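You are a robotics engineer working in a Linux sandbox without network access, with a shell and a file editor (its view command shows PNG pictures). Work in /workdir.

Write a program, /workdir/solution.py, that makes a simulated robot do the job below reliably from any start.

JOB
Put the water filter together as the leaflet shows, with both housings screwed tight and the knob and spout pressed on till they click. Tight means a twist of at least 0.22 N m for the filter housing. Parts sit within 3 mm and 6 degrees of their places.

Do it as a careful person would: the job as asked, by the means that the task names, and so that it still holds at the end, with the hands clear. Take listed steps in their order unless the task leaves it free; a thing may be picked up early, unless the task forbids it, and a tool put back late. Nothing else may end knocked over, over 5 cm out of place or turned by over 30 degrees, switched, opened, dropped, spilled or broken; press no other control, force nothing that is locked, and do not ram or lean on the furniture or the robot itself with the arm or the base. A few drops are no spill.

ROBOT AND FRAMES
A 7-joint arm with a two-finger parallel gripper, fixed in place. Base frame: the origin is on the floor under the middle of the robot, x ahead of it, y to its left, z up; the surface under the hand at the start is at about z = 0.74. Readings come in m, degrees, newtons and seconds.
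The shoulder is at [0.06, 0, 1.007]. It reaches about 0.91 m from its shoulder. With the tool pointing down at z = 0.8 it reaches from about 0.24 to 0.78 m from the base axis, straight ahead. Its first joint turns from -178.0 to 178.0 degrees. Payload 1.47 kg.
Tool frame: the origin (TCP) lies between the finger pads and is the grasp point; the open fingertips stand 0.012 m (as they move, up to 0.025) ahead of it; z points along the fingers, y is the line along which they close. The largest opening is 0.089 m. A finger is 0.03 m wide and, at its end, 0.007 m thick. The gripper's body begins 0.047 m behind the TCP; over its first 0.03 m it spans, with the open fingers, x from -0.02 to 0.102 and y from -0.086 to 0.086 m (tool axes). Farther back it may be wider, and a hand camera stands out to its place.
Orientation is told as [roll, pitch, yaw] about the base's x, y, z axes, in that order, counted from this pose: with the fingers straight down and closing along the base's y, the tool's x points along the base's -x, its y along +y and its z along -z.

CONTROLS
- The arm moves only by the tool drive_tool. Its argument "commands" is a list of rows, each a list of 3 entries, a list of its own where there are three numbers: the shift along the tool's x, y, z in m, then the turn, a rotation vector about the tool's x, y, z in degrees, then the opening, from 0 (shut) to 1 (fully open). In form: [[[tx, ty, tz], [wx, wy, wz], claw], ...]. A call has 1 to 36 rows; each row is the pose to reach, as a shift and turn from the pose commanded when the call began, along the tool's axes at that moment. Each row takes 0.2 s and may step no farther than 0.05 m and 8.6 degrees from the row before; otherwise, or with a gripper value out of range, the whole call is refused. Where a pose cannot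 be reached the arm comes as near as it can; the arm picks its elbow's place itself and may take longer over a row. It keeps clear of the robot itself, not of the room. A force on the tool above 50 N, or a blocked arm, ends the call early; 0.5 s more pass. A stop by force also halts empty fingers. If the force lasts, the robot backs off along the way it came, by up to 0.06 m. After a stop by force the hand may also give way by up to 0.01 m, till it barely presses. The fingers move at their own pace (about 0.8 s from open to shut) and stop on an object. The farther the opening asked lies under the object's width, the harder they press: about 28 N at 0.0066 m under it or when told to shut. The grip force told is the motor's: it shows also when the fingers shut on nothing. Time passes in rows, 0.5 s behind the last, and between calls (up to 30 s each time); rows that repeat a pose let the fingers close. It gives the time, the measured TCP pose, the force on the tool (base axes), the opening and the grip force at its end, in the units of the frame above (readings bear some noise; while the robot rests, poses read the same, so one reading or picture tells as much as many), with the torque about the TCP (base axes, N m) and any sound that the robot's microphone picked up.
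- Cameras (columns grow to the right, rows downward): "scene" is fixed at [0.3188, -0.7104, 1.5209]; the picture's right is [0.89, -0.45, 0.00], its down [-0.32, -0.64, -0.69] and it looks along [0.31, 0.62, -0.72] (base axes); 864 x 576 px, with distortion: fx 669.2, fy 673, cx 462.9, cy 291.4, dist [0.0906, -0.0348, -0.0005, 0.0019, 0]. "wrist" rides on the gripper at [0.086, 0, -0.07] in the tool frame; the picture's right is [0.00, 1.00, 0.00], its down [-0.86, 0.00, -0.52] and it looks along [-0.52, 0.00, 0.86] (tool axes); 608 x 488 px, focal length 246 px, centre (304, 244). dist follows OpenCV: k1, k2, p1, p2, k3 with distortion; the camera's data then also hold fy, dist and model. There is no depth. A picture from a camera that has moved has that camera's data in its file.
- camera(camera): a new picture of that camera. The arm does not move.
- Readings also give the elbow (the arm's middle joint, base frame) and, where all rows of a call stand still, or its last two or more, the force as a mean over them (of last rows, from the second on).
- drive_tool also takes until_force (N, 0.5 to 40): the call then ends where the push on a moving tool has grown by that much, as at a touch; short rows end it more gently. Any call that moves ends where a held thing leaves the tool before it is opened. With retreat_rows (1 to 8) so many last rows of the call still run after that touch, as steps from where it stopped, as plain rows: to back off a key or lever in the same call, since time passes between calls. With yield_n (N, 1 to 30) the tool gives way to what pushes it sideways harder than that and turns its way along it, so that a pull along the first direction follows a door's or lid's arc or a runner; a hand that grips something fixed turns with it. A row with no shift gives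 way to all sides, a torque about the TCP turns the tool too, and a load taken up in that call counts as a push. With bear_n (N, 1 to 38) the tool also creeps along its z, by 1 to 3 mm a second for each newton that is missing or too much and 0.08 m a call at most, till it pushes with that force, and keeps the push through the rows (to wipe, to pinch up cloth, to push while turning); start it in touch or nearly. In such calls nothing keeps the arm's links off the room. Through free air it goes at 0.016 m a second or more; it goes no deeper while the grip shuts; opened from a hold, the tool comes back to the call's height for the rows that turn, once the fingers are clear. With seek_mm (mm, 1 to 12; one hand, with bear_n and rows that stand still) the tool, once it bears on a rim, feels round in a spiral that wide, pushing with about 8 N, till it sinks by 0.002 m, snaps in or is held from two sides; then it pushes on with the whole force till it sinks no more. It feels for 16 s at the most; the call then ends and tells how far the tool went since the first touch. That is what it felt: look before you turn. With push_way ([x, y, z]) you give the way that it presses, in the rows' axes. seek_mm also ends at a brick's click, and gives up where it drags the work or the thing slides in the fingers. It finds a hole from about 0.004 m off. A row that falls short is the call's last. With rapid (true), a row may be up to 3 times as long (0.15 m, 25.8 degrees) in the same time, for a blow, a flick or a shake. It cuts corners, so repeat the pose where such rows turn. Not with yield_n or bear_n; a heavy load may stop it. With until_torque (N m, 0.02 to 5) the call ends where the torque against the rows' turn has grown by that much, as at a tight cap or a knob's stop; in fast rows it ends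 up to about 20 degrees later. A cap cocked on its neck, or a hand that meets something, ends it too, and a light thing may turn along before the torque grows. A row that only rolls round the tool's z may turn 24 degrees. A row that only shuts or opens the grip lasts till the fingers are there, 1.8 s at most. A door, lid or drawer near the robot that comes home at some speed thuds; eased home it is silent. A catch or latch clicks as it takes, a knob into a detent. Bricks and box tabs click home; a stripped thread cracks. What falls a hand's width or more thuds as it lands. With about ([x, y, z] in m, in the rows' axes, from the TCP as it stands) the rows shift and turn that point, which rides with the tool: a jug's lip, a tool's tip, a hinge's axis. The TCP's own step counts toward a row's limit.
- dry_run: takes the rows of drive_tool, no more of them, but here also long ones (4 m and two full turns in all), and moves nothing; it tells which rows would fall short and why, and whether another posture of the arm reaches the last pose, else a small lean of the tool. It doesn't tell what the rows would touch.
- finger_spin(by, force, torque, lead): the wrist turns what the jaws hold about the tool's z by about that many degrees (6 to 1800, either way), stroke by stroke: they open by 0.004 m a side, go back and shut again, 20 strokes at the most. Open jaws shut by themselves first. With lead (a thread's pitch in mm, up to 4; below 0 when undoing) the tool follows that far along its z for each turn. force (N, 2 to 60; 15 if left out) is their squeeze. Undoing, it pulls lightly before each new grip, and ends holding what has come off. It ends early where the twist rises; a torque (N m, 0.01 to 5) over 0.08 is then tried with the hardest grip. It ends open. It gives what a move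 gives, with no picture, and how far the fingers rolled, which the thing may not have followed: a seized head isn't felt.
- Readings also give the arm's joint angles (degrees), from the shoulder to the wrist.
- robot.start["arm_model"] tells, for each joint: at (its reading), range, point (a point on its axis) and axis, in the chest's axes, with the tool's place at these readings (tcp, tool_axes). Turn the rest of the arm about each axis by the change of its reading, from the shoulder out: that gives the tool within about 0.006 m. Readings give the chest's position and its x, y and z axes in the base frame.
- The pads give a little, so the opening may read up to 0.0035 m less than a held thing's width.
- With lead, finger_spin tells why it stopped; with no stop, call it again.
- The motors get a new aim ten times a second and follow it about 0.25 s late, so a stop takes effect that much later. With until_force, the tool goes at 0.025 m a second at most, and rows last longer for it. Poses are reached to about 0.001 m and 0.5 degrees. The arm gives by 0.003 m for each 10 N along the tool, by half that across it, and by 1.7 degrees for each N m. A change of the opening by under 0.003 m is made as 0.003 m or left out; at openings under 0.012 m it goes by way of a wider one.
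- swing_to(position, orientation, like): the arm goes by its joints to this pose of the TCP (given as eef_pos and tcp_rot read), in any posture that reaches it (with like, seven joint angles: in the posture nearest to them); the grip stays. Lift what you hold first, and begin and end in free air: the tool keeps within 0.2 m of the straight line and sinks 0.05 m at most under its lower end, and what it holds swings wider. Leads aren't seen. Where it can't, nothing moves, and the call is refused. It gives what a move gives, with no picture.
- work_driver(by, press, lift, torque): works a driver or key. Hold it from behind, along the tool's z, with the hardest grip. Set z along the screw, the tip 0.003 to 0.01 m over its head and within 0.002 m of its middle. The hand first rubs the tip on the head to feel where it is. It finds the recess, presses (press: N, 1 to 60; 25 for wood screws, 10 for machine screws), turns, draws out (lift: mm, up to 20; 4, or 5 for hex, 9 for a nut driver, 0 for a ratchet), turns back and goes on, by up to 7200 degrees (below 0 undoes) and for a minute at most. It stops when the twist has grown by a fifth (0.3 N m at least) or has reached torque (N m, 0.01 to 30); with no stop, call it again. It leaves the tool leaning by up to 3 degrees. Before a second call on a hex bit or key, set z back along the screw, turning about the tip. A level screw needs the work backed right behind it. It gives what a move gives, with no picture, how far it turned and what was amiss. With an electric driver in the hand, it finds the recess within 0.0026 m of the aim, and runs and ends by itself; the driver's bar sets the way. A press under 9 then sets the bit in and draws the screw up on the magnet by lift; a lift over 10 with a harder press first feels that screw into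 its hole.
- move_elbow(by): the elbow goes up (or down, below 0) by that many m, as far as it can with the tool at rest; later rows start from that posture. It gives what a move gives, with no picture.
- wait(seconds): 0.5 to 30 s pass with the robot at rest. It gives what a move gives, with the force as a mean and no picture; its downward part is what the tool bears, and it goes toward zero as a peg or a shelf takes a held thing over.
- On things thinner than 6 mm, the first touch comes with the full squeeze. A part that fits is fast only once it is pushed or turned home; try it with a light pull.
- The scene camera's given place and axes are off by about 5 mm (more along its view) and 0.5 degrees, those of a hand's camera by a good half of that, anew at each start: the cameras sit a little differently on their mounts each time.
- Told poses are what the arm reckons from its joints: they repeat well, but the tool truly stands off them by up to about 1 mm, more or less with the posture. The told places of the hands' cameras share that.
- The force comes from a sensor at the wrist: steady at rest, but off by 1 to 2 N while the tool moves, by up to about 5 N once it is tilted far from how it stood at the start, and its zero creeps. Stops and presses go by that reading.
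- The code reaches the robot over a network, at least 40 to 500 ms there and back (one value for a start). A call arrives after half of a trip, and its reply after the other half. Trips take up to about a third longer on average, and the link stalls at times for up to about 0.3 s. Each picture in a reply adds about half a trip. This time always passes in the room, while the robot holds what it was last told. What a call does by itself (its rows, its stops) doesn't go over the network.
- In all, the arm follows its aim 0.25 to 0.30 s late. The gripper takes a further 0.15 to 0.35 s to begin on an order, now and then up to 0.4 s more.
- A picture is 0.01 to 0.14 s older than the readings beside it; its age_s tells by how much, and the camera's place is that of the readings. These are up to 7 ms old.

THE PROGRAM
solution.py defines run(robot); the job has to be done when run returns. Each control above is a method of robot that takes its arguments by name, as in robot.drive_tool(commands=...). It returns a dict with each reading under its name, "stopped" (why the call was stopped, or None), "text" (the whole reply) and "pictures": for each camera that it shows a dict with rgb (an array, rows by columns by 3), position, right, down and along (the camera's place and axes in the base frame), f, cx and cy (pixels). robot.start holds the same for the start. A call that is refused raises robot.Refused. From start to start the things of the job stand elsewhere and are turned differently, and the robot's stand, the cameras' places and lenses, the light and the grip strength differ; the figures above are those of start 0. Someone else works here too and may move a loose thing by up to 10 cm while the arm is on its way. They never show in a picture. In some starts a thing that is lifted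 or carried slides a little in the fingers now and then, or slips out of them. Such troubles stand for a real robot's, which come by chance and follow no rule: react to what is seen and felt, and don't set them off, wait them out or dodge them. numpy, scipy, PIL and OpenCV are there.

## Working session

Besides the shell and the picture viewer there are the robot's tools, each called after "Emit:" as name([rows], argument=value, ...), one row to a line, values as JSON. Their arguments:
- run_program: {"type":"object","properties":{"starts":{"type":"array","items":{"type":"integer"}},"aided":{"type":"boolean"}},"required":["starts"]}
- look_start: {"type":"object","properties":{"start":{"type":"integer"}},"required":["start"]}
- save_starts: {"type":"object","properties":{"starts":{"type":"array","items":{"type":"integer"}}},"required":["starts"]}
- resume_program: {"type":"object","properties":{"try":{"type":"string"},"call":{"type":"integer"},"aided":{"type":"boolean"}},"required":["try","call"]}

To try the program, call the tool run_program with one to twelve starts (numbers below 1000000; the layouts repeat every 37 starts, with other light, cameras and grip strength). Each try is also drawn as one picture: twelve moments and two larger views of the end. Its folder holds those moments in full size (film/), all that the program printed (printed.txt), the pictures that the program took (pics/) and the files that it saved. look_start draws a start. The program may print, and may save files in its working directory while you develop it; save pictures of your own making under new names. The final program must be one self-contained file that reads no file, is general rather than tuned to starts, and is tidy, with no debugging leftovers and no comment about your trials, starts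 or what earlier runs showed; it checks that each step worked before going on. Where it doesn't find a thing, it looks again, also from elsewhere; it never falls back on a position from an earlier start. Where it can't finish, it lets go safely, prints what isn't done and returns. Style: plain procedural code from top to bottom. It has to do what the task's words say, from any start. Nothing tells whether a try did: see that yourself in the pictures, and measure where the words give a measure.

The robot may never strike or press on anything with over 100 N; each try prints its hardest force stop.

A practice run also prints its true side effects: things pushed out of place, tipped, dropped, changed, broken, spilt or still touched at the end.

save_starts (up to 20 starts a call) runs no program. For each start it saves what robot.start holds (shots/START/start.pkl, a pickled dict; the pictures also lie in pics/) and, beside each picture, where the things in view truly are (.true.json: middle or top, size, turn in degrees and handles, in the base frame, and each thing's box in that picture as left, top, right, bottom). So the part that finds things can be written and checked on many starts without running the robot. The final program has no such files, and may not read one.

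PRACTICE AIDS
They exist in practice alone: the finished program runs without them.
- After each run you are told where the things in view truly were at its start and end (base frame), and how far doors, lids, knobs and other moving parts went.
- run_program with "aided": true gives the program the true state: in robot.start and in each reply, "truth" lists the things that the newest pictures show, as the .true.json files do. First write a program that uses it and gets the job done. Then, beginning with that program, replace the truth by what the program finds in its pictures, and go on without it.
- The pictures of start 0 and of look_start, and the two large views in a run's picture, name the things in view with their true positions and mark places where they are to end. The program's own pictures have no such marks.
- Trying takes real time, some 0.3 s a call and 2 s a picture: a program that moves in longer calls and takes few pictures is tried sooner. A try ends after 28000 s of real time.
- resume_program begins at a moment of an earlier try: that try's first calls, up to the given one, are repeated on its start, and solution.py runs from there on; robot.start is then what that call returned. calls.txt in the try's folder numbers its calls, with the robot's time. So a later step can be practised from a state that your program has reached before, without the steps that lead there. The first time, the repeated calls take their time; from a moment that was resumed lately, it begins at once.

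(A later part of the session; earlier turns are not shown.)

Emit:
run_program(starts=[171,172,173,174,175,176,177,178,179,180,181,182])

```text
start 171: the program ran to its end; ended at 600 s after 386 calls; force stops 0; side effects: none; picture: runs/061_start171/film.png
truly, at the start (base frame, m): sealing ring middle [0.59, 0.315, 0.754], turned -45.0 degrees; white filter cartridge middle [0.367, 0.478, 0.787], turned 82.0 degrees; sealing ring middle [0.654, 0.251, 0.754], turned -45.0 degrees; black filter cartridge middle [0.438, 0.744, 0.787], turned 137.0 degrees; filter housing middle [0.274, 0.644, 0.768], turned 116.0 degrees; filter housing middle [0.558, 0.636, 0.768], turned 105.0 degrees; spout middle [0.399, 0.323, 0.751], turned -151.0 degrees; tap knob middle [0.583, 0.485, 0.751], turned 114.0 degrees
truly, at the end (base frame, m): sealing ring middle [0.806, 0.56, 0.76], turned 139.0 degrees; white filter cartridge middle [0.367, 0.478, 0.787], turned 82.0 degrees; sealing ring middle [0.654, 0.251, 0.754], turned -45.0 degrees; black filter cartridge middle [0.438, 0.744, 0.787], turned 137.0 degrees; filter housing middle [0.274, 0.644, 0.768], turned 116.0 degrees; filter housing middle [0.558, 0.636, 0.768], turned 105.0 degrees; spout middle [0.399, 0.323, 0.751], turned -151.0 degrees; tap knob middle [0.583, 0.485, 0.751], turned 114.0 degrees
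trying again: stopped in row 9: the held thing left the tool; the commanded pose is now the measured one
trying again: no way to the second ring
trying again: no way to the second ring
trying again: no way to the second ring
trying again: no way to the second ring
trying again: no way to the second ring
trying again: no way to the second ring
trying again: no way to the second ring
trying again: no way to the second ring
trying again: no way to the second ring
trying again: no way to the second ring
trying again: no way to the second ring
trying again: no way to the second ring
trying again: no way to the second ring
trying again: no way to the second ring
trying again: no way to the second ring
trying again: no way to the second ring
trying again: no way to the second ring
trying again: no way to the second ring
trying again: no way to the second ring
trying again: no way to the second ring
trying again: no way to the second ring
trying again: no way to the second ring
trying again: no way to the second ring
trying again: no way to the second ring
trying again: no way to the second ring
trying again: no way to the second ring
trying again: no way to the second ring
trying again: no way to the second ring
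trying again: no way to the second ring
not done: outer ring, inner ring, white cartridge, black cartridge, outer housing, inner housing, knob, spout

start 172: the program ran to its end; ended at 1109 s after 514 calls; force stops 0; side effects: none; picture: runs/061_start172/film.png
truly, at the start (base frame, m): sealing ring middle [0.54, -0.195, 0.754], turned -90.0 degrees; white filter cartridge middle [0.512, 0.331, 0.787], turned -112.0 degrees; sealing ring middle [0.54, -0.285, 0.754], turned -90.0 degrees; black filter cartridge middle [0.645, 0.236, 0.787], turned 175.0 degrees; filter housing middle [0.463, 0.414, 0.768], turned 42.0 degrees; filter housing middle [0.706, 0.095, 0.768], turned -16.0 degrees; spout middle [0.638, -0.183, 0.751], turned -105.0 degrees; tap knob middle [0.783, 0.109, 0.751], turned 135.0 degrees
truly, at the end (base frame, m): sealing ring middle [0.59, 0.142, 0.77], turned -149.0 degrees; white filter cartridge middle [0.59, 0.142, 0.83], turned -107.0 degrees; sealing ring middle [0.59, 0.054, 0.77], turned -87.0 degrees; black filter cartridge middle [0.59, 0.054, 0.83], turned 170.0 degrees; filter housing middle [0.59, 0.054, 0.839], turned -87.0 degrees; filter housing middle [0.59, 0.142, 0.839], turned 175.0 degrees; spout middle [0.587, -0.016, 0.831], turned -90.0 degrees; tap knob middle [0.572, -0.06, 0.779], turned 141.0 degrees
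trying again: the first ring has left the fingers
the filter is put together

start 173: the program ran to its end; ended at 1049 s after 502 calls; force stops 0; side effects: none; picture: runs/061_start173/film.png
truly, at the start (base frame, m): sealing ring middle [0.54, -0.295, 0.754], turned -90.0 degrees; white filter cartridge middle [0.617, 0.343, 0.787], turned 45.0 degrees; sealing ring middle [0.539, -0.384, 0.754], turned -89.0 degrees; black filter cartridge middle [0.685, -0.057, 0.787], turned 20.0 degrees; filter housing middle [0.458, -0.028, 0.768], turned 88.0 degrees; filter housing middle [0.52, 0.167, 0.768], turned -52.0 degrees; spout middle [0.737, -0.325, 0.751], turned -105.0 degrees; tap knob middle [0.476, -0.32, 0.751], turned -92.0 degrees
truly, at the end (base frame, m): sealing ring middle [0.589, 0.042, 0.77], turned -90.0 degrees; white filter cartridge middle [0.59, 0.042, 0.83], turned 45.0 degrees; sealing ring middle [0.589, -0.046, 0.77], turned -93.0 degrees; black filter cartridge middle [0.59, -0.046, 0.83], turned 14.0 degrees; filter housing middle [0.59, -0.046, 0.839], turned -74.0 degrees; filter housing middle [0.59, 0.042, 0.839], turned 152.0 degrees; spout middle [0.587, -0.116, 0.831], turned -90.0 degrees; tap knob middle [0.572, -0.16, 0.779], turned -91.0 degrees
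the filter is put together

start 174: the program ran to its end; ended at 1218 s after 527 calls; force stops 0; side effects: none; picture: runs/061_start174/film.png
truly, at the start (base frame, m): sealing ring middle [0.589, -0.296, 0.754], turned -91.0 degrees; white filter cartridge middle [0.55, 0.065, 0.787], turned -97.0 degrees; sealing ring middle [0.59, -0.385, 0.754], turned -90.0 degrees; black filter cartridge middle [0.508, 0.208, 0.787], turned 80.0 degrees; filter housing middle [0.655, 0.173, 0.768], turned 105.0 degrees; filter housing middle [0.673, 0.338, 0.768], turned 31.0 degrees; spout middle [0.717, -0.266, 0.751], turned -66.0 degrees; tap knob middle [0.498, -0.07, 0.751], turned 52.0 degrees
truly, at the end (base frame, m): sealing ring middle [0.64, 0.042, 0.77], turned -96.0 degrees; white filter cartridge middle [0.64, 0.043, 0.83], turned -92.0 degrees; sealing ring middle [0.64, -0.045, 0.77], turned -88.0 degrees; black filter cartridge middle [0.64, -0.046, 0.83], turned 75.0 degrees; filter housing middle [0.64, 0.042, 0.839], turned 105.0 degrees; filter housing middle [0.64, -0.046, 0.839], turned -106.0 degrees; spout middle [0.637, -0.116, 0.831], turned -90.0 degrees; tap knob middle [0.622, -0.16, 0.779], turned 47.0 degrees
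the filter is put together

start 175: the program ran to its end; ended at 1084 s after 552 calls; force stops 0; side effects: none; picture: runs/061_start175/film.png
truly, at the start (base frame, m): sealing ring middle [0.54, -0.195, 0.754], turned -90.0 degrees; white filter cartridge middle [0.614, 0.315, 0.787], turned 122.0 degrees; sealing ring middle [0.54, -0.285, 0.754], turned -90.0 degrees; black filter cartridge middle [0.365, 0.166, 0.787], turned 109.0 degrees; filter housing middle [0.727, 0.129, 0.768], turned 37.0 degrees; filter housing middle [0.517, 0.463, 0.768], turned -4.0 degrees; spout middle [0.652, -0.248, 0.751], turned 175.0 degrees; tap knob middle [0.693, -0.067, 0.751], turned 152.0 degrees
truly, at the end (base frame, m): sealing ring middle [0.59, 0.142, 0.77], turned -91.0 degrees; white filter cartridge middle [0.591, 0.142, 0.83], turned 122.0 degrees; sealing ring middle [0.591, 0.054, 0.77], turned -90.0 degrees; black filter cartridge middle [0.59, 0.055, 0.83], turned 59.0 degrees; filter housing middle [0.59, 0.142, 0.839], turned 104.0 degrees; filter housing middle [0.59, 0.054, 0.839], turned -89.0 degrees; spout middle [0.587, -0.016, 0.831], turned -90.0 degrees; tap knob middle [0.572, -0.06, 0.779], turned 147.0 degrees
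trying again: stopped in row 4: the held thing left the tool; the commanded pose is now the measured one
the filter is put together

start 176: the program ran to its end; ended at 1087 s after 525 calls; force stops 0; side effects: none; picture: runs/061_start176/film.png
truly, at the start (base frame, m): sealing ring middle [0.54, -0.395, 0.754], turned -90.0 degrees; white filter cartridge middle [0.678, -0.202, 0.787], turned 107.0 degrees; sealing ring middle [0.54, -0.485, 0.754], turned -89.0 degrees; black filter cartridge middle [0.518, -0.045, 0.787], turned -118.0 degrees; filter housing middle [0.697, 0.063, 0.768], turned 118.0 degrees; filter housing middle [0.624, 0.276, 0.768], turned -35.0 degrees; spout middle [0.455, -0.195, 0.751], turned -77.0 degrees; tap knob middle [0.698, -0.278, 0.751], turned -103.0 degrees
truly, at the end (base frame, m): sealing ring middle [0.59, -0.057, 0.77], turned -101.0 degrees; white filter cartridge middle [0.59, -0.058, 0.83], turned 112.0 degrees; sealing ring middle [0.59, -0.146, 0.77], turned -83.0 degrees; black filter cartridge middle [0.591, -0.146, 0.83], turned -123.0 degrees; filter housing middle [0.59, -0.058, 0.839], turned 94.0 degrees; filter housing middle [0.59, -0.146, 0.839], turned -117.0 degrees; spout middle [0.587, -0.216, 0.831], turned -90.0 degrees; tap knob middle [0.572, -0.26, 0.779], turned -97.0 degrees
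trying again: stopped in row 4: the held thing left the tool; the commanded pose is now the measured one
the filter is put together

start 177: the program ran to its end; ended at 1283 s after 566 calls; force stops 1, the hardest at 50 N; side effects: none; picture: runs/061_start177/film.png
truly, at the start (base frame, m): sealing ring middle [0.541, -0.198, 0.754], turned -87.0 degrees; white filter cartridge middle [0.693, 0.144, 0.787], turned 131.0 degrees; sealing ring middle [0.54, -0.285, 0.754], turned -90.0 degrees; black filter cartridge middle [0.494, 0.126, 0.787], turned 56.0 degrees; filter housing middle [0.494, 0.276, 0.768], turned 133.0 degrees; filter housing middle [0.643, 0.341, 0.768], turned -63.0 degrees; spout middle [0.657, 0.008, 0.75], turned 153.0 degrees; tap knob middle [0.514, -0.066, 0.751], turned -160.0 degrees
truly, at the end (base frame, m): sealing ring middle [0.59, 0.142, 0.77], turned -80.0 degrees; white filter cartridge middle [0.59, 0.142, 0.83], turned 136.0 degrees; sealing ring middle [0.59, 0.054, 0.77], turned 78.0 degrees; black filter cartridge middle [0.59, 0.054, 0.83], turned 64.0 degrees; filter housing middle [0.59, 0.142, 0.839], turned 137.0 degrees; filter housing middle [0.59, 0.054, 0.839], turned -85.0 degrees; spout middle [0.587, -0.016, 0.831], turned -90.0 degrees; tap knob middle [0.572, -0.06, 0.779], turned -160.0 degrees
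trying again: stopped in row 9: the held thing left the tool; the commanded pose is now the measured one
trying again: stopped in row 20: the force on the tool passed its limit at 50 N (the readings are from after the stop); the commanded pose is now the measured one
trying again: no place for the held part
trying again: no place for the held part
trying again: no place for the held part
the filter is put together

start 178: the program ran to its end; ended at 989 s after 506 calls; force stops 0; side effects: none; picture: runs/061_start178/film.png
truly, at the start (base frame, m): sealing ring middle [0.541, -0.152, 0.754], turned -88.0 degrees; white filter cartridge middle [0.719, 0.164, 0.787], turned -157.0 degrees; sealing ring middle [0.54, -0.235, 0.754], turned -90.0 degrees; black filter cartridge middle [0.537, 0.49, 0.787], turned 158.0 degrees; filter housing middle [0.463, 0.352, 0.768], turned -85.0 degrees; filter housing middle [0.796, 0.451, 0.768], turned -22.0 degrees; spout middle [0.691, -0.251, 0.751], turned 129.0 degrees; tap knob middle [0.503, 0.12, 0.751], turned 24.0 degrees
truly, at the end (base frame, m): sealing ring middle [0.59, 0.193, 0.77], turned -91.0 degrees; white filter cartridge middle [0.591, 0.192, 0.83], turned -151.0 degrees; sealing ring middle [0.59, 0.104, 0.77], turned -96.0 degrees; black filter cartridge middle [0.591, 0.104, 0.83], turned 152.0 degrees; filter housing middle [0.59, 0.192, 0.839], turned -180.0 degrees; filter housing middle [0.59, 0.104, 0.839], turned -87.0 degrees; spout middle [0.587, 0.034, 0.831], turned -90.0 degrees; tap knob middle [0.572, -0.01, 0.779], turned 29.0 degrees
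the filter is put together

start 179: the program ran to its end; ended at 1176 s after 552 calls; force stops 0; side effects: none; picture: runs/061_start179/film.png
truly, at the start (base frame, m): sealing ring middle [0.54, -0.145, 0.754], turned -90.0 degrees; white filter cartridge middle [0.508, 0.131, 0.787], turned 123.0 degrees; sealing ring middle [0.54, -0.235, 0.754], turned -90.0 degrees; black filter cartridge middle [0.581, 0.51, 0.787], turned -96.0 degrees; filter housing middle [0.432, 0.234, 0.768], turned 150.0 degrees; filter housing middle [0.689, 0.206, 0.768], turned -80.0 degrees; spout middle [0.758, -0.029, 0.751], turned -24.0 degrees; tap knob middle [0.683, -0.197, 0.751], turned 85.0 degrees
truly, at the end (base frame, m): sealing ring middle [0.59, 0.192, 0.77], turned -85.0 degrees; white filter cartridge middle [0.59, 0.193, 0.83], turned 118.0 degrees; sealing ring middle [0.59, 0.104, 0.77], turned -82.0 degrees; black filter cartridge middle [0.59, 0.104, 0.83], turned -91.0 degrees; filter housing middle [0.59, 0.104, 0.839], turned -92.0 degrees; filter housing middle [0.59, 0.192, 0.839], turned 168.0 degrees; spout middle [0.587, 0.034, 0.831], turned -90.0 degrees; tap knob middle [0.572, -0.01, 0.779], turned 90.0 degrees
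the filter is put together

start 180: the program ran to its end; ended at 1057 s after 515 calls; force stops 0; side effects: none; picture: runs/061_start180/film.png
truly, at the start (base frame, m): sealing ring middle [0.54, -0.245, 0.754], turned -90.0 degrees; white filter cartridge middle [0.747, 0.053, 0.787], turned -72.0 degrees; sealing ring middle [0.54, -0.335, 0.754], turned -90.0 degrees; black filter cartridge middle [0.433, 0.098, 0.787], turned -88.0 degrees; filter housing middle [0.682, -0.055, 0.768], turned 72.0 degrees; filter housing middle [0.577, 0.225, 0.768], turned -37.0 degrees; spout middle [0.699, -0.304, 0.751], turned 72.0 degrees; tap knob middle [0.571, -0.431, 0.751], turned 17.0 degrees
truly, at the end (base frame, m): sealing ring middle [0.59, 0.092, 0.77], turned -84.0 degrees; white filter cartridge middle [0.591, 0.092, 0.83], turned -72.0 degrees; sealing ring middle [0.59, 0.004, 0.77], turned -85.0 degrees; black filter cartridge middle [0.59, 0.004, 0.83], turned -83.0 degrees; filter housing middle [0.59, 0.004, 0.839], turned -92.0 degrees; filter housing middle [0.59, 0.092, 0.839], turned 104.0 degrees; spout middle [0.587, -0.066, 0.831], turned -90.0 degrees; tap knob middle [0.572, -0.11, 0.779], turned 12.0 degrees
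the filter is put together

start 181: the program ran to its end; ended at 1214 s after 509 calls; force stops 0; side effects: none; picture: runs/061_start181/film.png
truly, at the start (base frame, m): sealing ring middle [0.32, -0.516, 0.754], turned -134.0 degrees; white filter cartridge middle [0.711, -0.447, 0.787], turned 9.0 degrees; sealing ring middle [0.251, -0.583, 0.754], turned -135.0 degrees; black filter cartridge middle [0.441, -0.14, 0.787], turned -22.0 degrees; filter housing middle [0.505, -0.278, 0.768], turned 171.0 degrees; filter housing middle [0.743, -0.276, 0.768], turned 70.0 degrees; spout middle [0.581, -0.423, 0.75], turned 96.0 degrees; tap knob middle [0.497, -0.707, 0.751], turned -136.0 degrees
truly, at the end (base frame, m): sealing ring middle [0.588, -0.317, 0.77], turned -125.0 degrees; white filter cartridge middle [0.589, -0.317, 0.83], turned 9.0 degrees; sealing ring middle [0.526, -0.379, 0.77], turned -127.0 degrees; black filter cartridge middle [0.526, -0.38, 0.83], turned -19.0 degrees; filter housing middle [0.588, -0.317, 0.839], turned 164.0 degrees; filter housing middle [0.526, -0.379, 0.839], turned -166.0 degrees; spout middle [0.474, -0.426, 0.831], turned -135.0 degrees; tap knob middle [0.433, -0.447, 0.779], turned -136.0 degrees
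the filter is put together

start 182: the program ran to its end; ended at 1308 s after 553 calls; force stops 0; side effects: none; picture: runs/061_start182/film.png
truly, at the start (base frame, m): sealing ring middle [0.54, -0.106, 0.754], turned -90.0 degrees; white filter cartridge middle [0.565, 0.504, 0.787], turned 67.0 degrees; sealing ring middle [0.54, -0.185, 0.754], turned -90.0 degrees; black filter cartridge middle [0.621, 0.433, 0.787], turned 149.0 degrees; filter housing middle [0.44, 0.465, 0.768], turned 150.0 degrees; filter housing middle [0.736, 0.447, 0.768], turned 85.0 degrees; spout middle [0.714, 0.002, 0.751], turned 24.0 degrees; tap knob middle [0.405, 0.144, 0.751], turned 75.0 degrees
truly, at the end (base frame, m): sealing ring middle [0.59, 0.242, 0.77], turned -98.0 degrees; white filter cartridge middle [0.591, 0.242, 0.83], turned 67.0 degrees; sealing ring middle [0.59, 0.154, 0.77], turned -91.0 degrees; black filter cartridge middle [0.591, 0.154, 0.83], turned 154.0 degrees; filter housing middle [0.59, 0.154, 0.839], turned -91.0 degrees; filter housing middle [0.59, 0.242, 0.839], turned -42.0 degrees; spout middle [0.587, 0.084, 0.831], turned -90.0 degrees; tap knob middle [0.572, 0.04, 0.779], turned 75.0 degrees
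trying again: stopped in row 9: the held thing left the tool; the commanded pose is now the measured one
trying again: stopped in row 5: the held thing left the tool; the commanded pose is now the measured one
the filter is put together
```

View /workdir/runs/061_start171/film.png

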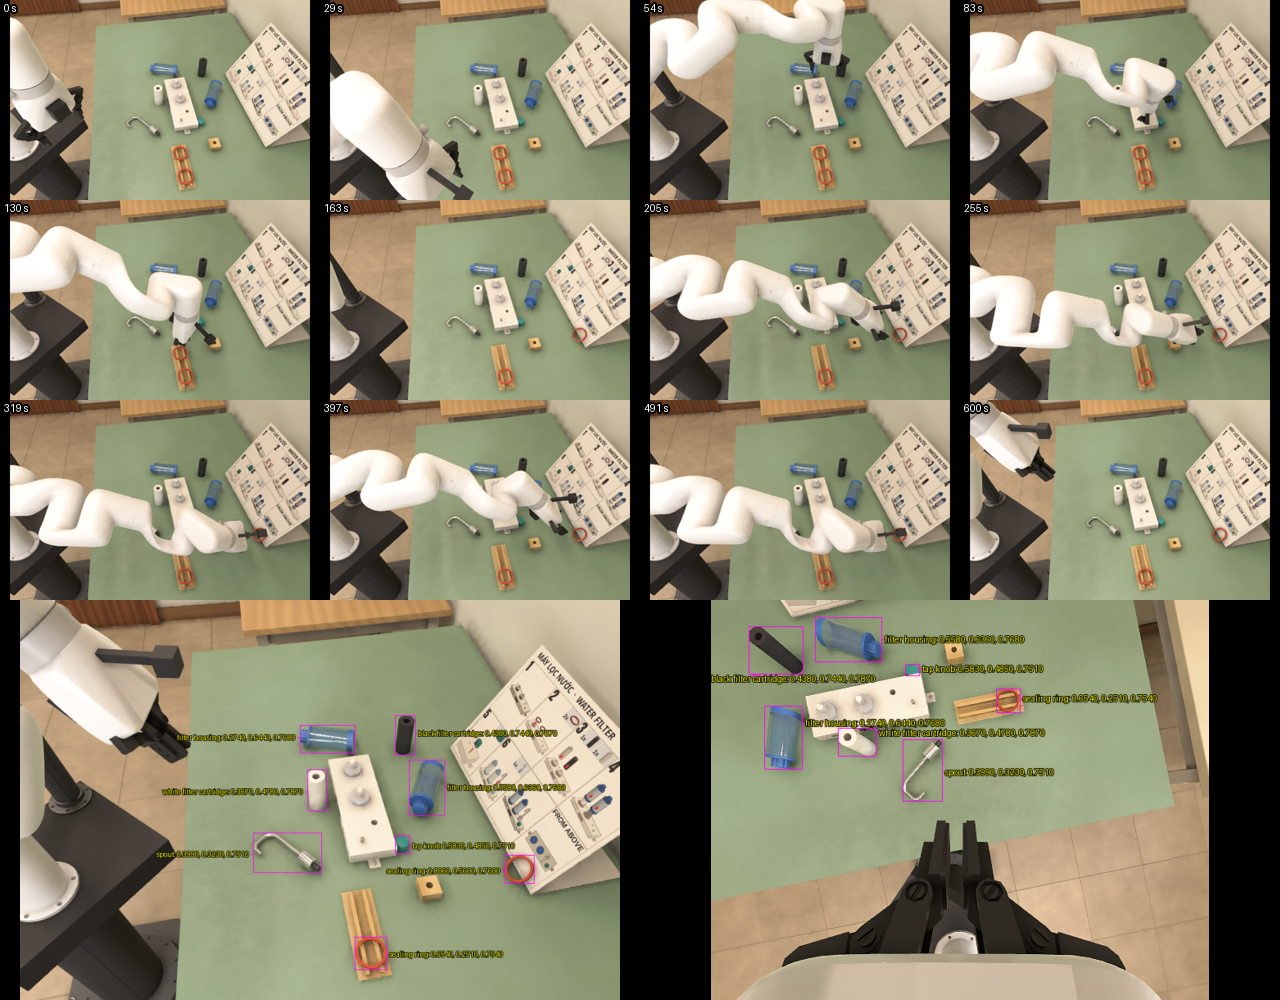

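View /workdir/runs/061_start177/film.png

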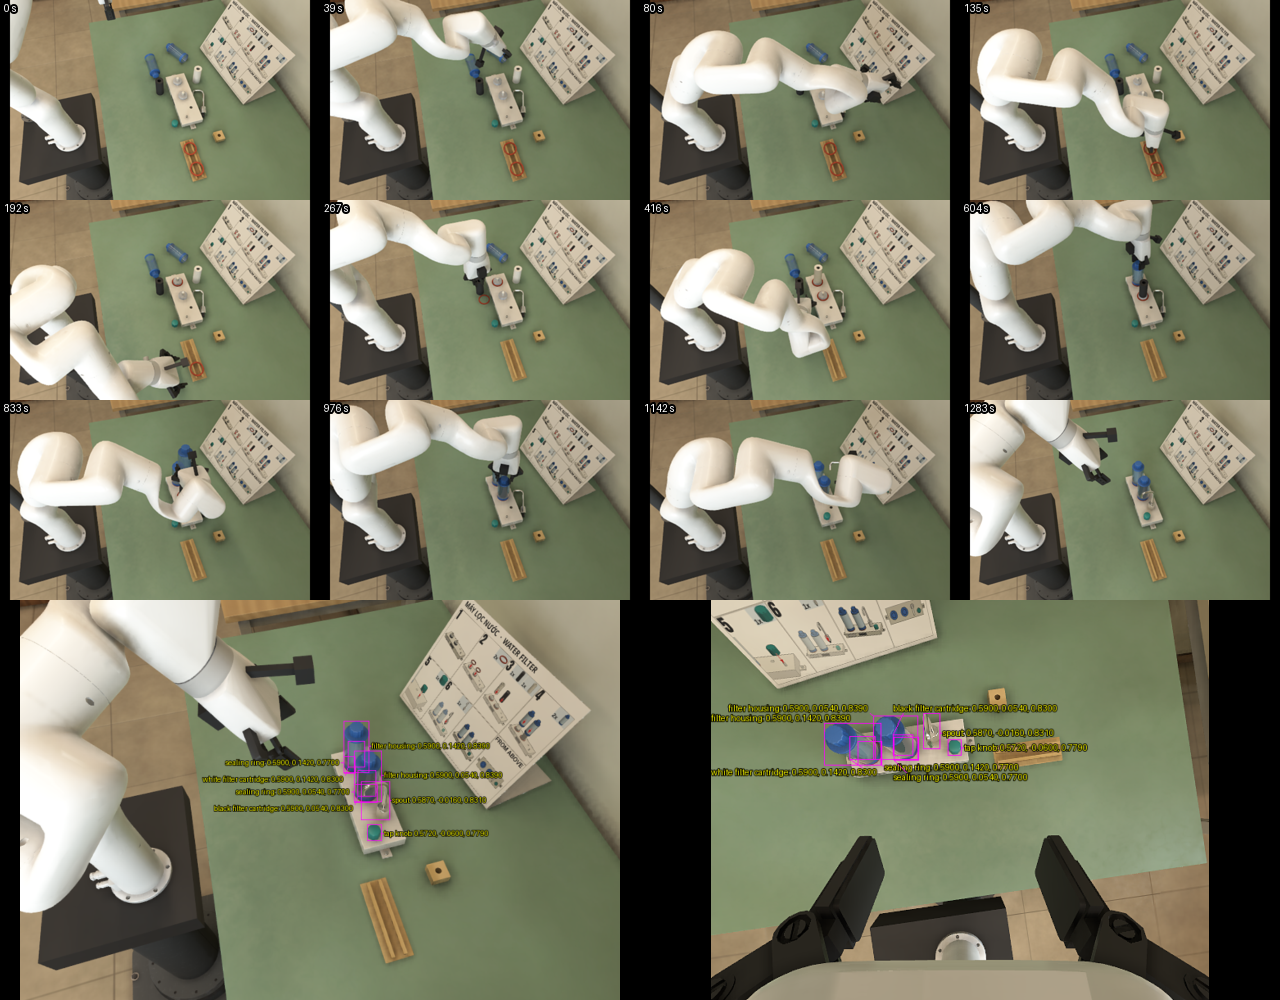

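```bash
cd /workdir; ls runs/061_start171 runs/061_start177; ls runs/061_start171/pics | wc -l; head -c 600 runs/061_start171/calls.txt; grep -n -i "stop\|left" runs/061_start177/calls.txt | head -20; cat dev/tr.sh
```

```text
runs/061_start171:
calls.txt
film
film.png
pics
printed.txt
solution.py

runs/061_start177:
calls.txt
film
film.png
pics
printed.txt
solution.py
162
1 3.6 s swing_to
2 4.9 s wait
3 5.0 s camera
4 7.5 s swing_to
5 8.8 s wait
6 9.0 s camera
7 10.7 s swing_to
8 11.9 s wait
9 12.1 s camera
10 14.6 s swing_to
11 15.8 s wait
12 16.0 s camera
13 29.2 s swing_to
14 31.0 s swing_to
15 32.2 s wait
16 32.4 s camera
17 34.6 s swing_to
18 38.9 s swing_to
19 40.1 s wait
20 40.3 s camera
21 44.0 s swing_to
22 47.3 s swing_to
23 48.5 s swing_to
24 49.7 s wait
25 49.9 s camera
26 54.4 s swing_to
27 55.4 s swing_to
28 56.6 s wait
29 56.8 s camera
30 61.2 s swing_to
31 63.0 s swing_to
32 64.2 s wait
33 64.4 s camera
34 68.8 s swing_to
35 69.9 s swing_to
36 7# usage: tr.sh run from to
awk -F'[][]' -v a=${2:-0} -v b=${3:-99999} '$2>=a && $2<=b' /workdir/runs/$1/trace.txt | cut -c1-${4:-165} | sed 's/  */ /g; s/drive_tool stopped in row/row/; s/: dF was ask[e]* / /' | uniq -f1
```

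```bash
cd /workdir; ls dev/src; wc -l dev/src/*; cat dev/src/h_*.py
```

```text
a_geometry.py
b_things.py
c_vision.py
d_fit.py
e_motion.py
f_survey.py
g_plan.py
h_handle.py
i_job.py
  170 dev/src/a_geometry.py
  187 dev/src/b_things.py
  248 dev/src/c_vision.py
  136 dev/src/d_fit.py
  343 dev/src/e_motion.py
  153 dev/src/f_survey.py
  205 dev/src/g_plan.py
  191 dev/src/h_handle.py
  253 dev/src/i_job.py
 1886 total
# ---------------------------------------------------------------- picking up and putting down

HOVER = 0.04


def spiral(radius, count):
    """Points spread evenly over a disc, from its middle outwards."""
    steps = np.arange(count)
    spokes = rotation(Z, 2.4 * steps + RANDOM.uniform(0, 2 * np.pi))[:, :2, 0]
    return spokes * radius * (steps[:, None] / (count - 1)) ** 0.55


def still_holding():
    return opening_now() > max(STATE["grip"][0] - 0.005, 0.003)


def pick(robot, name, plan):
    """Takes a part with the planned grip, after a last look at it, and lifts it."""
    kind, noted = KIND[name], THINGS[name]
    jaws(robot, plan["opening"])
    travel(robot, plan["joints"])
    view = look(robot)
    pose, met = fit(name, [view], noted, (1, 1, 0.1, 0.1, 0.1, 0.5), windows=(5, 3, 2, 2))
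    score, shown = agreement(name, [view], [evidence(name, view, 1)], pose)
    there = (met > 0.55 or met > 0.25 and score > 0.15) and gap_between(pose, noted, MIDDLE[kind])[0] < 3
    if shown > 0.3 and not there and norm(middle_of(name) - STATE["doubted"]) > 0.004:
        STATE["doubted"] = middle_of(name)
        raise Setback(f"the {name} is no longer where it was")
    tool = pose @ inv(noted) @ plan["tool"] if there and met > 0.4 else plan["tool"]
    STATE["misses"] += 1
    move(robot, tool @ shift(z=0.005 - STAND_OFF))
    if feel(robot, tool, 5, 0.005, dwell=2):
        move(robot, STATE["aim"] @ shift(z=-0.002), dwell=1)
        if norm(tool_now()[:3, 3] - tool[:3, 3]) > 0.005:
            raise Setback(f"the hand met something on its way to the {name}")
    elif kind == "ring":
        touched = feel(robot, tool @ shift(z=0.0055), 3, 0.0005, dwell=2)
        move(robot, STATE["aim"] @ shift(z=-0.0012 if touched else -0.003), dwell=1)
    in_hand = inv(tool_now()) @ tool @ inv(plan["grip"])
    STATE["grip"] = (plan["width"], plan["opening"])
    if abs(jaws(robot, 0) - plan["width"]) > 0.005:
        raise Setback(f"the fingers missed the {name}")
    STATE["held"] = (name, shift(z=in_hand[2, 3] - inv(plan["grip"])[2, 3]) @ inv(plan["grip"]))
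    del THINGS[name]
    gripping = STATE["aim"]
    if feel(robot, shift(z=0.04) @ gripping, 12, 0.005):
        move(robot, gripping, 0.005, dwell=1)
        let_go(robot, plan["opening"])
        raise Setback(f"the {name} is caught")
    STATE.update(fast=False, turns=0, misses=0)


def check_hold(robot):
    """Measures whether the held part has slid in the fingers, and notes how it sits there now."""
    name, in_hand = STATE["held"]
    view = look(robot, 0.5)
    if not still_holding():
        raise Setback(f"the {name} has left the fingers")
    tool = view["tool"]
    slack, margin = ((3, 1, 2, 4, 4, 3), 0) if KIND[name] == "ring" else ((4, 0.2, 4, 0.1, 0.1, 0.1), 0.08)
    best = fit(name, [view], tool @ in_hand, (0.3, 0.2, 0.3, 0.1, 0.1, 0.1), tool[:3, :3], windows=(2, 2))[1] + margin
    starts = [(0, 0), *0.006 * rotation(Z, np.arange(6) * np.pi / 3)[:, :2, 0]]
    if KIND[name].endswith(("cartridge", "housing")):
        starts += [-unit(tool[2, [X, Z]]) * sag for sag in np.arange(0.013, 0.05, 0.007)]
    for x, z in starts:
        pose, met = fit(name, [view], tool @ shift(x, 0, z) @ in_hand, slack, tool[:3, :3], windows=(4, 3, 2, 2))
        score = met - 0.008 * min(gap_between(pose, tool @ in_hand)[0], 10)
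        if score > max(best, 0.25):
            STATE["held"], best = (name, inv(tool) @ pose), score


def lower(robot, aim, tool):
    """Lowers the held part by feel, trying to each side where it rests on a rim; tells whether it went in.

    A hard touch would tip the spout in the fingers, so it is pushed only once its foot is in the hole.
    """
    kind, bottom = KIND[STATE["held"][0]], shift(z=-aim["sink"]) @ tool
    move(robot, shift(z=aim["rise"] - 0.004) @ tool, 0.005, dwell=1)
    for x, y in spiral(0.0058, 72) if kind == "spout" else spiral(0.0044, 30):
        height, goal = STATE["aim"][2, 3] - bottom[2, 3], shift(x, y, -0.007) @ bottom
        move(robot, shift(x, y, height) @ bottom)
        if height < 0.035 or not feel(robot, shift(x, y, 0.025) @ bottom, 4, 0.005):
            if kind == "spout":
                feel(robot, goal, 3, 0.0007, dwell=2)
            if kind != "spout" or tool_now()[2, 3] - bottom[2, 3] < 0.012:
                feel(robot, goal, 4 if kind == "ring" else 8.5, 0.0013, dwell=2)
        if tool_now()[2, 3] - bottom[2, 3] < aim["leeway"]:
            return True
        move(robot, shift(z=0.004) @ STATE["aim"], dwell=1)
        rest(robot)
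    move(robot, shift(z=aim["rise"]) @ tool, 0.01)
    return False


def let_go(robot, opening, back=STAND_OFF):
    """Opens the fingers and draws the hand back."""
    if STATE["held"]:
        name, in_hand = STATE["held"]
        THINGS[name], STATE["held"] = tool_now() @ in_hand, None
    jaws(robot, opening)
    move(robot, STATE["aim"] @ shift(z=-back), 0.01)


def put_down(robot, aims):
    """Carries the held part to the first of the aims that its grip allows, and leaves it there."""
    name = STATE["held"][0]
    check_hold(robot)
    for _ in range(6):
        aim, pose, joints = plan_place(aims)
        travel(robot, joints)
        check_hold(robot)
        tool = pose @ inv(STATE["held"][1])
        if max(gap_between(shift(z=aim["rise"]) @ tool, tool_now())) < 4:
            if lower(robot, aim, tool):
                return let_go(robot, 0.016 if KIND[name] == "ring" else STATE["grip"][1])
            print(f"the {name} does not go in, and is taken anew")
            aims = aims[1:]
    raise Setback(f"the {name} does not stay put in the fingers")


def hover(robot, name, paths, opening, costs=0.0):
    """Goes to just behind the start of the handiest of some paths of the tool at a part, and gives that path."""
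    jaws(robot, opening)
    room = np.minimum(clearance(hand_balls(opening), paths[:, 0], obstacles(name, "base")),
                      clearance(hand_balls(opening), paths, obstacles(name, "base", *loose())).min(1))
    costs = np.where(room > 0.002, costs + awkwardness(paths).mean(1) + ramp(-room, -0.015, 0), np.inf)
    for path in paths[np.argsort(costs)[:np.isfinite(costs).sum()]]:
        joints = posture_for([path[0] @ shift(z=-HOVER), *path[::4], path[-1]], obstacles())
        if joints is not None and find_route(joints):
            travel(robot, joints)
            rest(robot)
            return path
    raise Setback(f"no way to the {name}")


def press(robot, name, tools, point):
    """Presses on a point of a part with the shut fingertips, towards its foot, harder and harder till it clicks."""
    tool = hover(robot, name, tools[:, None], 0)[0]
    move(robot, shift(z=0.008) @ tool, 0.01, dwell=1)
    idle = rest(robot)
    if not feel(robot, shift(z=-0.008) @ tool, 3, 0.001, dwell=2):
        raise Setback(f"the fingertips missed the {name}")
    way = unit(point - THINGS[name][:3, 3])
    for force in (8, 12, 16, 20, 24, 28, 32, 36, 40, 43, 46, 47):
        if not STATE["fast"]:
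            push(robot, force * way, point, idle)
    for force in (10, 2):
        push(robot, force * way, point, idle)
    move(robot, shift(z=HOVER) @ tool, 0.005)


def shove(robot, name):
    """Pushes a part that cannot be gripped towards free room, if need be along with the loose parts round it."""
    STATE["misses"] = 0
    paths, costs = plan_shoves(name, obstacles(name))
    if not len(paths):
        paths, costs = plan_shoves(name, obstacles(*loose()))
    path = hover(robot, name, paths, 0, costs)
    if feel(robot, path[0], 5, 0.004, dwell=2):
        raise Setback(f"the hand met something beside the {name}")
    if feel(robot, path[-1], 8, 0.004):
        move(robot, shift(*0.05 * (path[0] - path[-1])[:3, 3]) @ STATE["aim"])
    feel(robot, STATE["aim"] @ shift(z=-HOVER), 10, 0.005)


def note_fall():
    """Notes that the held part has slipped out: it counts as lost, and as lying right below the hand."""
    name, in_hand = STATE["held"]
    points = carry(tool_now() @ in_hand, BALLS[KIND[name]][:, :3])
    fall = (points[:, 2] - BALLS[KIND[name]][:, 3] - support(name, points)).min()
    THINGS[name], STATE["held"] = shift(z=-fall) @ tool_now() @ in_hand, None
    STATE["lost"].add(name)


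def withdraw(robot):
    """After a setback: lets go of what is not safely held, and takes the hand into free air."""
    rest(robot)
    if STATE["held"] and not still_holding():
        note_fall()
    if not STATE["held"] and STATE["claw"] == 0:
        jaws(robot, opening_now() + 0.008)
    tool, spheres, solids = tool_now(), load(), obstacles()
    if clearance(spheres, tool, solids) < 0.02 or not find_route(easy_posture(joints_now())):
        inward = 0.03 * unit(SHOULDER - tool[:3, 3])
        ways = [shift(z=0.05) @ tool, tool @ shift(z=-0.05), shift(z=0.035) @ tool @ shift(z=-0.035),
                shift(*inward + 0.03 * UP) @ tool]
        room = [sum(clearance(spheres, tool + (way - tool) * share, solids) for share in (0.2, 0.5, 1))
                - (spare_reach(way) < 0) for way in ways]
        feel(robot, ways[np.argmax(room)], 15, 0.005)
```

```bash
cd /workdir; cat dev/build.sh; awk '{printf "%s:%s:%s ", $1,$2,substr($4,1,2)}' runs/061_start177/calls.txt | fold -w 4000; echo; ls runs/061_start177/pics | grep png | tr '\n' ' '
```

```text
cd /workdir; cat dev/src/[a-y]_*.py dev/z_debug.py $1 > solution.py; python3 -c "import solution" && echo built
1:3.5:sw 2:4.7:wa 3:5.0:ca 4:6.8:sw 5:8.1:wa 6:8.3:ca 7:10.1:sw 8:11.4:wa 9:11.7:ca 10:14.3:sw 11:15.6:wa 12:15.8:ca 13:27.7:sw 14:28.9:wa 15:29.2:ca 16:32.8:sw 17:33.9:sw 18:35.2:wa 19:35.5:ca 20:39.2:sw 21:40.7:sw 22:42.0:wa 23:42.3:ca 24:43.8:sw 25:47.4:sw 26:50.9:sw 27:52.2:sw 28:53.5:wa 29:53.7:ca 30:57.4:sw 31:60.5:sw 32:61.8:sw 33:63.1:wa 34:63.4:ca 35:67.0:sw 36:68.1:sw 37:69.4:wa 38:69.7:ca 39:71.2:sw 40:73.3:sw 41:75.6:sw 42:76.9:wa 43:77.2:ca 44:79.5:sw 45:81.4:sw 46:83.3:sw 47:84.4:sw 48:85.7:wa 49:86.0:ca 50:107.2:dr 51:108.8:sw 52:109.9:sw 53:111.2:wa 54:111.5:ca 55:112.9:sw 56:114.8:sw 57:116.7:sw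 58:117.8:sw 59:119.0:wa 60:119.3:ca 61:122.4:dr 62:124.5:sw 63:127.2:sw 64:129.2:sw 65:130.5:wa 66:130.8:ca 67:132.0:dr 68:135.4:dr 69:137.5:dr 70:138.7:dr 71:140.1:dr 72:142.8:dr 73:144.1:wa 74:144.4:ca 75:148.3:dr 76:150.9:dr 77:152.1:sw 78:153.4:wa 79:153.7:ca 80:155.3:dr 81:156.3:dr 82:162.2:dr 83:163.4:dr 84:165.4:dr 85:167.2:dr 86:168.8:sw 87:170.1:wa 88:170.4:ca 89:172.5:sw 90:173.8:wa 91:174.1:ca 92:176.3:dr 93:179.0:sw 94:181.1:sw 95:182.4:wa 96:182.7:ca 97:184.9:sw 98:186.8:sw 99:189.4:sw 100:190.6:sw 101:191.8:wa 102:192.1:ca 103:195.3:dr 104:197.2:sw 105:199.3:sw 106:200.5:sw 107:201.8:wa 108:202.1:ca 109:203.3:dr 110:206.7:dr 111:209.7:dr 112:210.9:dr 113:212.3:dr 114:214.9:dr 115:216.2:wa 116:216.5:ca 117:219.5:dr 118:221.9:dr 119:223.2:wa 120:225.0:dr 121:226.8:dr 122:229.0:sw 123:230.3:wa 124:230.6:ca 125:233.1:sw 126:234.4:wa 127:234.7:ca 128:236.6:sw 129:237.9:wa 130:238.1:ca 131:240.7:sw 132:241.9:wa 133:242.3:ca 134:247.9:sw 135:249.2:wa 136:249.4:ca 137:251.0:sw 138:253.8:sw 139:255.8:sw 140:257.7:sw 141:259.0:wa 142:259.3:ca 143:262.4:dr 144:264.9:sw 145:267.2:sw 146:268.6:sw 147:269.9:wa 148:270.2:ca 149:271.4:dr 150:274.8:dr 151:277.3:dr 152:278.5:dr 153:280.1:dr 154:282.5:dr 155:283.8:wa 156:284.1:ca 157:286.4:dr 158:287.7:wa 159:288.0:ca 160:289.2:dr 161:290.5:wa 162:290.8:ca 163:292.2:dr 164:293.2:dr 165:299.0:dr 166:300.4:dr 167:302.6:dr 168:304.6:dr 169:307.4:sw 170:308.7:wa 171:309.0:ca 172:311.5:sw 173:313.8:sw 174:315.1:wa 175:315.4:ca 176:317.5:dr 177:320.0:sw 178:322.3:sw 179:324.2:sw 180:325.4:wa 181:325.9:ca 182:328.8:sw 183:330.6:sw 184:331.7:sw 185:333.0:wa 186:333.3:ca 187:340.5:dr 188:341.7:sw 189:343.5:sw 190:345.3:sw 191:347.2:sw 192:348.5:wa 193:348.7:ca 194:350.1:dr 195:353.5:dr 196:356.4:dr 197:358.9:dr 198:360.2:wa 199:360.5:ca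 200:363.5:dr 201:364.8:wa 202:365.0:ca 203:366.5:dr 204:367.5:dr 205:369.1:dr 206:374.8:dr 207:376.2:dr 208:378.4:dr 209:380.0:dr 210:381.2:sw 211:382.4:wa 212:382.7:ca 213:385.1:sw 214:387.1:sw 215:388.2:sw 216:389.5:wa 217:389.8:ca 218:391.9:dr 219:393.3:sw 220:395.3:sw 221:397.6:sw 222:398.7:sw 223:400.0:wa 224:400.3:ca 225:401.7:sw 226:404.1:sw 227:406.2:sw 228:407.4:sw 229:408.6:wa 230:408.9:ca 231:415.9:dr 232:417.1:sw 233:419.2:sw 234:421.3:sw 235:422.6:sw 236:423.8:wa 237:424.1:ca 238:425.3:dr 239:428.7:dr 240:430.1:dr 241:432.7:dr 242:434.0:wa 243:434.2:ca 244:437.8:dr 245:439.0:wa 246:439.3:ca 247:440.8:dr 248:441.8:dr 249:443.4:dr 250:449.3:dr 251:450.9:dr 252:452.9:dr 253:454.4:dr 254:456.2:sw 255:457.5:wa 256:457.8:ca 257:460.2:sw 258:462.4:sw 259:463.5:sw 260:464.8:wa 261:465.1:ca 262:467.3:dr 263:468.6:sw 264:470.7:sw 265:472.8:sw 266:474.0:sw 267:475.2:wa 268:475.5:ca 269:478.0:sw 270:480.1:sw 271:481.2:sw 272:482.5:wa 273:482.8:ca 274:489.2:dr 275:490.4:sw 276:492.7:sw 277:495.1:sw 278:496.6:sw 279:497.9:wa 280:498.1:ca 281:499.4:dr 282:502.8:dr 283:504.9:dr 284:507.5:dr 285:508.8:wa 286:509.0:ca 287:512.6:dr 288:513.8:sw 289:516.4:dr 290:517.6:sw 291:518.9:sw 292:520.1:wa 293:520.4:ca 294:522.0:dr 295:523.0:dr 296:527.8:dr 297:533.6:dr 298:535.0:dr 299:537.0:dr 300:538.4:dr 301:541.9:sw 302:543.3:sw 303:544.6:wa 304:544.9:ca 305:547.9:sw 306:549.0:sw 307:550.4:wa 308:550.6:ca 309:554.1:dr 310:555.4:sw 311:558.4:sw 312:559.7:wa 313:562.9:dr 314:604.5:fi 315:652.7:fi 316:654.0:wa 317:655.5:dr 318:657.1:dr 319:658.9:dr 320:660.8:sw 321
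:662.1:wa 322:662.4:ca 323:664.6:sw 324:665.7:sw 325:667.0:wa 326:667.3:ca 327:670.1:dr 328:671.7:sw 329:673.0:wa 330:673.3:ca 331:674.7:sw 332:676.5:sw 333:678.2:sw 334:679.5:wa 335:679.8:ca 336:685.2:dr 337:686.5:sw 338:688.3:sw 339:690.1:sw 340:691.4:wa 341:691.7:ca 342:692.9:dr 343:696.3:dr 344:698.6:dr 345:701.2:dr 346:702.5:wa 347:702.8:ca 348:707.3:dr 349:710.1:dr 350:711.4:wa 351:711.6:ca 352:713.3:dr 353:714.2:dr 354:719.1:dr 355:723.7:dr 356:725.0:wa 357:728.0:dr 358:729.3:wa 359:729.5:ca 360:760.9:wa 361:764.0:dr 362:765.2:wa 363:765.6:ca 364:797.0:wa 365:800.0:dr 366:801.3:wa 367:801.5:ca 368:833.0:wa 369:836.0:dr 370:837.3:wa 371:837.6:ca 372:839.0:dr 373:840.2:wa 374:840.5:ca 375:842.1:dr 376:843.1:dr 377:847.9:dr 378:854.1:dr 379:855.5:dr 380:857.5:dr 381:858.9:dr 382:862.6:sw 383:864.0:sw 384:865.3:wa 385:865.6:ca 386:869.2:sw 387:870.3:sw 388:871.6:wa 389:871.8:ca 390:875.0:dr 391:878.7:sw 392:880.0:sw 393:881.3:wa 394:884.5:dr 395:926.4:fi 396:975.8:fi 397:988.8:fi 398:990.1:wa 399:991.6:dr 400:993.4:dr 401:995.2:dr 402:997.6:sw 403:998.9:wa 404:999.2:ca 405:1001.0:sw 406:1002.3:wa 407:1002.6:ca 408:1005.2:dr 409:1007.5:sw 410:1008.8:wa 411:1009.1:ca 412:1012.0:sw 413:1013.3:wa 414:1013.6:ca 415:1016.1:dr 416:1018.0:sw 417:1019.3:wa 418:1019.5:ca 419:1020.7:dr 420:1024.1:dr 421:1026.6:dr 422:1029.2:dr 423:1030.5:wa 424:1030.8:ca 425:1032.9:dr 426:1034.2:wa 427:1034.4:ca 428:1035.8:dr 429:1036.8:dr 430:1043.6:dr 431:1045.0:dr 432:1047.2:dr 433:1048.8:dr 434:1050.0:sw 435:1051.2:wa 436:1051.5:ca 437:1052.9:sw 438:1055.0:sw 439:1057.0:sw 440:1058.1:sw 441:1059.4:wa 442:1059.6:ca 443:1062.4:dr 444:1064.5:sw 445:1066.7:sw 446:1067.8:sw 447:1069.1:wa 448:1070.9:dr 449:1072.2:wa 450:1074.7:dr 451:1076.4:dr 452:1078.0:dr 453:1079.6:dr 454:1081.2:dr 455:1082.8:dr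 456:1084.5:dr 457:1086.3:dr 458:1089.0:dr 459:1091.2:dr 460:1093.1:sw 461:1094.4:wa 462:1094.7:ca 463:1096.9:sw 464:1098.9:sw 465:1101.0:sw 466:1102.1:sw 467:1103.4:wa 468:1103.7:ca 469:1105.2:dr 470:1106.6:sw 471:1108.8:sw 472:1111.5:sw 473:1112.7:sw 474:1113.9:wa 475:1114.2:ca 476:1116.4:sw 477:1117.7:wa 478:1118.0:ca 479:1124.7:dr 480:1126.6:sw 481:1127.9:wa 482:1128.2:ca 483:1129.4:dr 484:1132.8:dr 485:1134.2:dr 486:1136.8:dr 487:1138.1:wa 488:1138.3:ca 489:1142.1:dr 490:1143.3:sw 491:1146.4:dr 492:1147.7:wa 493:1147.9:ca 494:1149.4:dr 495:1150.4:dr 496:1151.8:dr 497:1155.8:dr 498:1157.0:dr 499:1158.2:wa 500:1159.2:dr 501:1162.2:dr 502:1163.4:dr 503:1164.6:wa 504:1165.6:dr 505:1168.1:dr 506:1169.3:dr 507:1170.6:wa 508:1171.6:dr 509:1174.2:dr 510:1175.4:dr 511:1176.7:wa 512:1177.7:dr 513:1180.7:dr 514:1184.7:dr 515:1186.1:dr 516:1188.1:dr 517:1190.1:dr 518:1191.8:sw 519:1195.5:sw 520:1196.8:wa 521:1197.1:ca 522:1200.7:sw 523:1201.9:wa 524:1202.2:ca 525:1206.5:dr 526:1210.6:sw 527:1211.7:sw 528:1212.9:wa 529:1216.3:dr 530:1217.9:dr 531:1220.5:dr 532:1222.1:dr 533:1223.7:dr 534:1225.7:dr 535:1226.8:sw 536:1228.1:wa 537:1228.3:ca 538:1231.9:sw 539:1233.2:wa 540:1233.5:ca 541:1238.4:dr 542:1242.0:sw 543:1243.1:sw 544:1244.4:wa 545:1246.2:dr 546:1247.5:wa 547:1250.4:dr 548:1252.0:dr 549:1253.6:dr 550:1255.0:dr 551:1256.6:dr 552:1258.2:dr 553:1260.0:dr 554:1261.8:dr 555:1264.4:dr 556:1266.4:dr 557:1267.6:sw 558:1268.8:wa 559:1269.1:ca 560:1272.1:sw 561:1273.4:wa 562:1273.7:ca 563:1278.7:sw 564:1280.8:sw 565:1282.1:wa 566:1282.4:ca 
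000_scene.png 000_wrist.png 003_wrist.png 007_wrist.png 011_wrist.png 015_wrist.png 019_wrist.png 024_wrist.png 029_wrist.png 037_wrist.png 043_wrist.png 048_wrist.png 054_wrist.png 062_wrist.png 068_wrist.png 076_wrist.png 083_wrist.png 093_wrist.png 099_wrist.png 109_wrist.png 113_wrist.png 119_wrist.png 125_wrist.png 132_wrist.png 142_wrist.png 151_wrist.png 154_wrist.png 157_wrist.png 161_wrist.png 164_wrist.png 171_wrist.png 178_wrist.png 187_wrist.png 190_wrist.png 193_wrist.png 203_wrist.png 208_wrist.png 214_wrist.png 220_wrist.png 227_wrist.png 234_wrist.png 237_wrist.png 248_wrist.png 254_wrist.png 261_wrist.png 267_wrist.png 275_wrist.png 281_wrist.png 285_wrist.png 295_wrist.png 301_wrist.png 308_wrist.png 313_wrist.png 321_wrist.png 327_wrist.png 335_wrist.png 347_wrist.png 351_wrist.png 367_wrist.png 371_wrist.png 375_wrist.png 380_wrist.png 387_wrist.png 393_wrist.png 397_wrist.png 406_wrist.png 411_wrist.png 415_wrist.png 420_wrist.png 423_wrist.png 434_wrist.png 438_wrist.png 456_wrist.png 459_wrist.png 463_wrist.png 466_wrist.png 470_wrist.png 477_wrist.png 480_wrist.png 489_wrist.png 495_wrist.png 516_wrist.png 522_wrist.png 529_wrist.png 532_wrist.png 536_wrist.png 542_wrist.png 548_wrist.png 576_wrist.png 579_wrist.png 593_wrist.png 596_wrist.png 615_wrist.png 619_wrist.png 623_wrist.png 
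```

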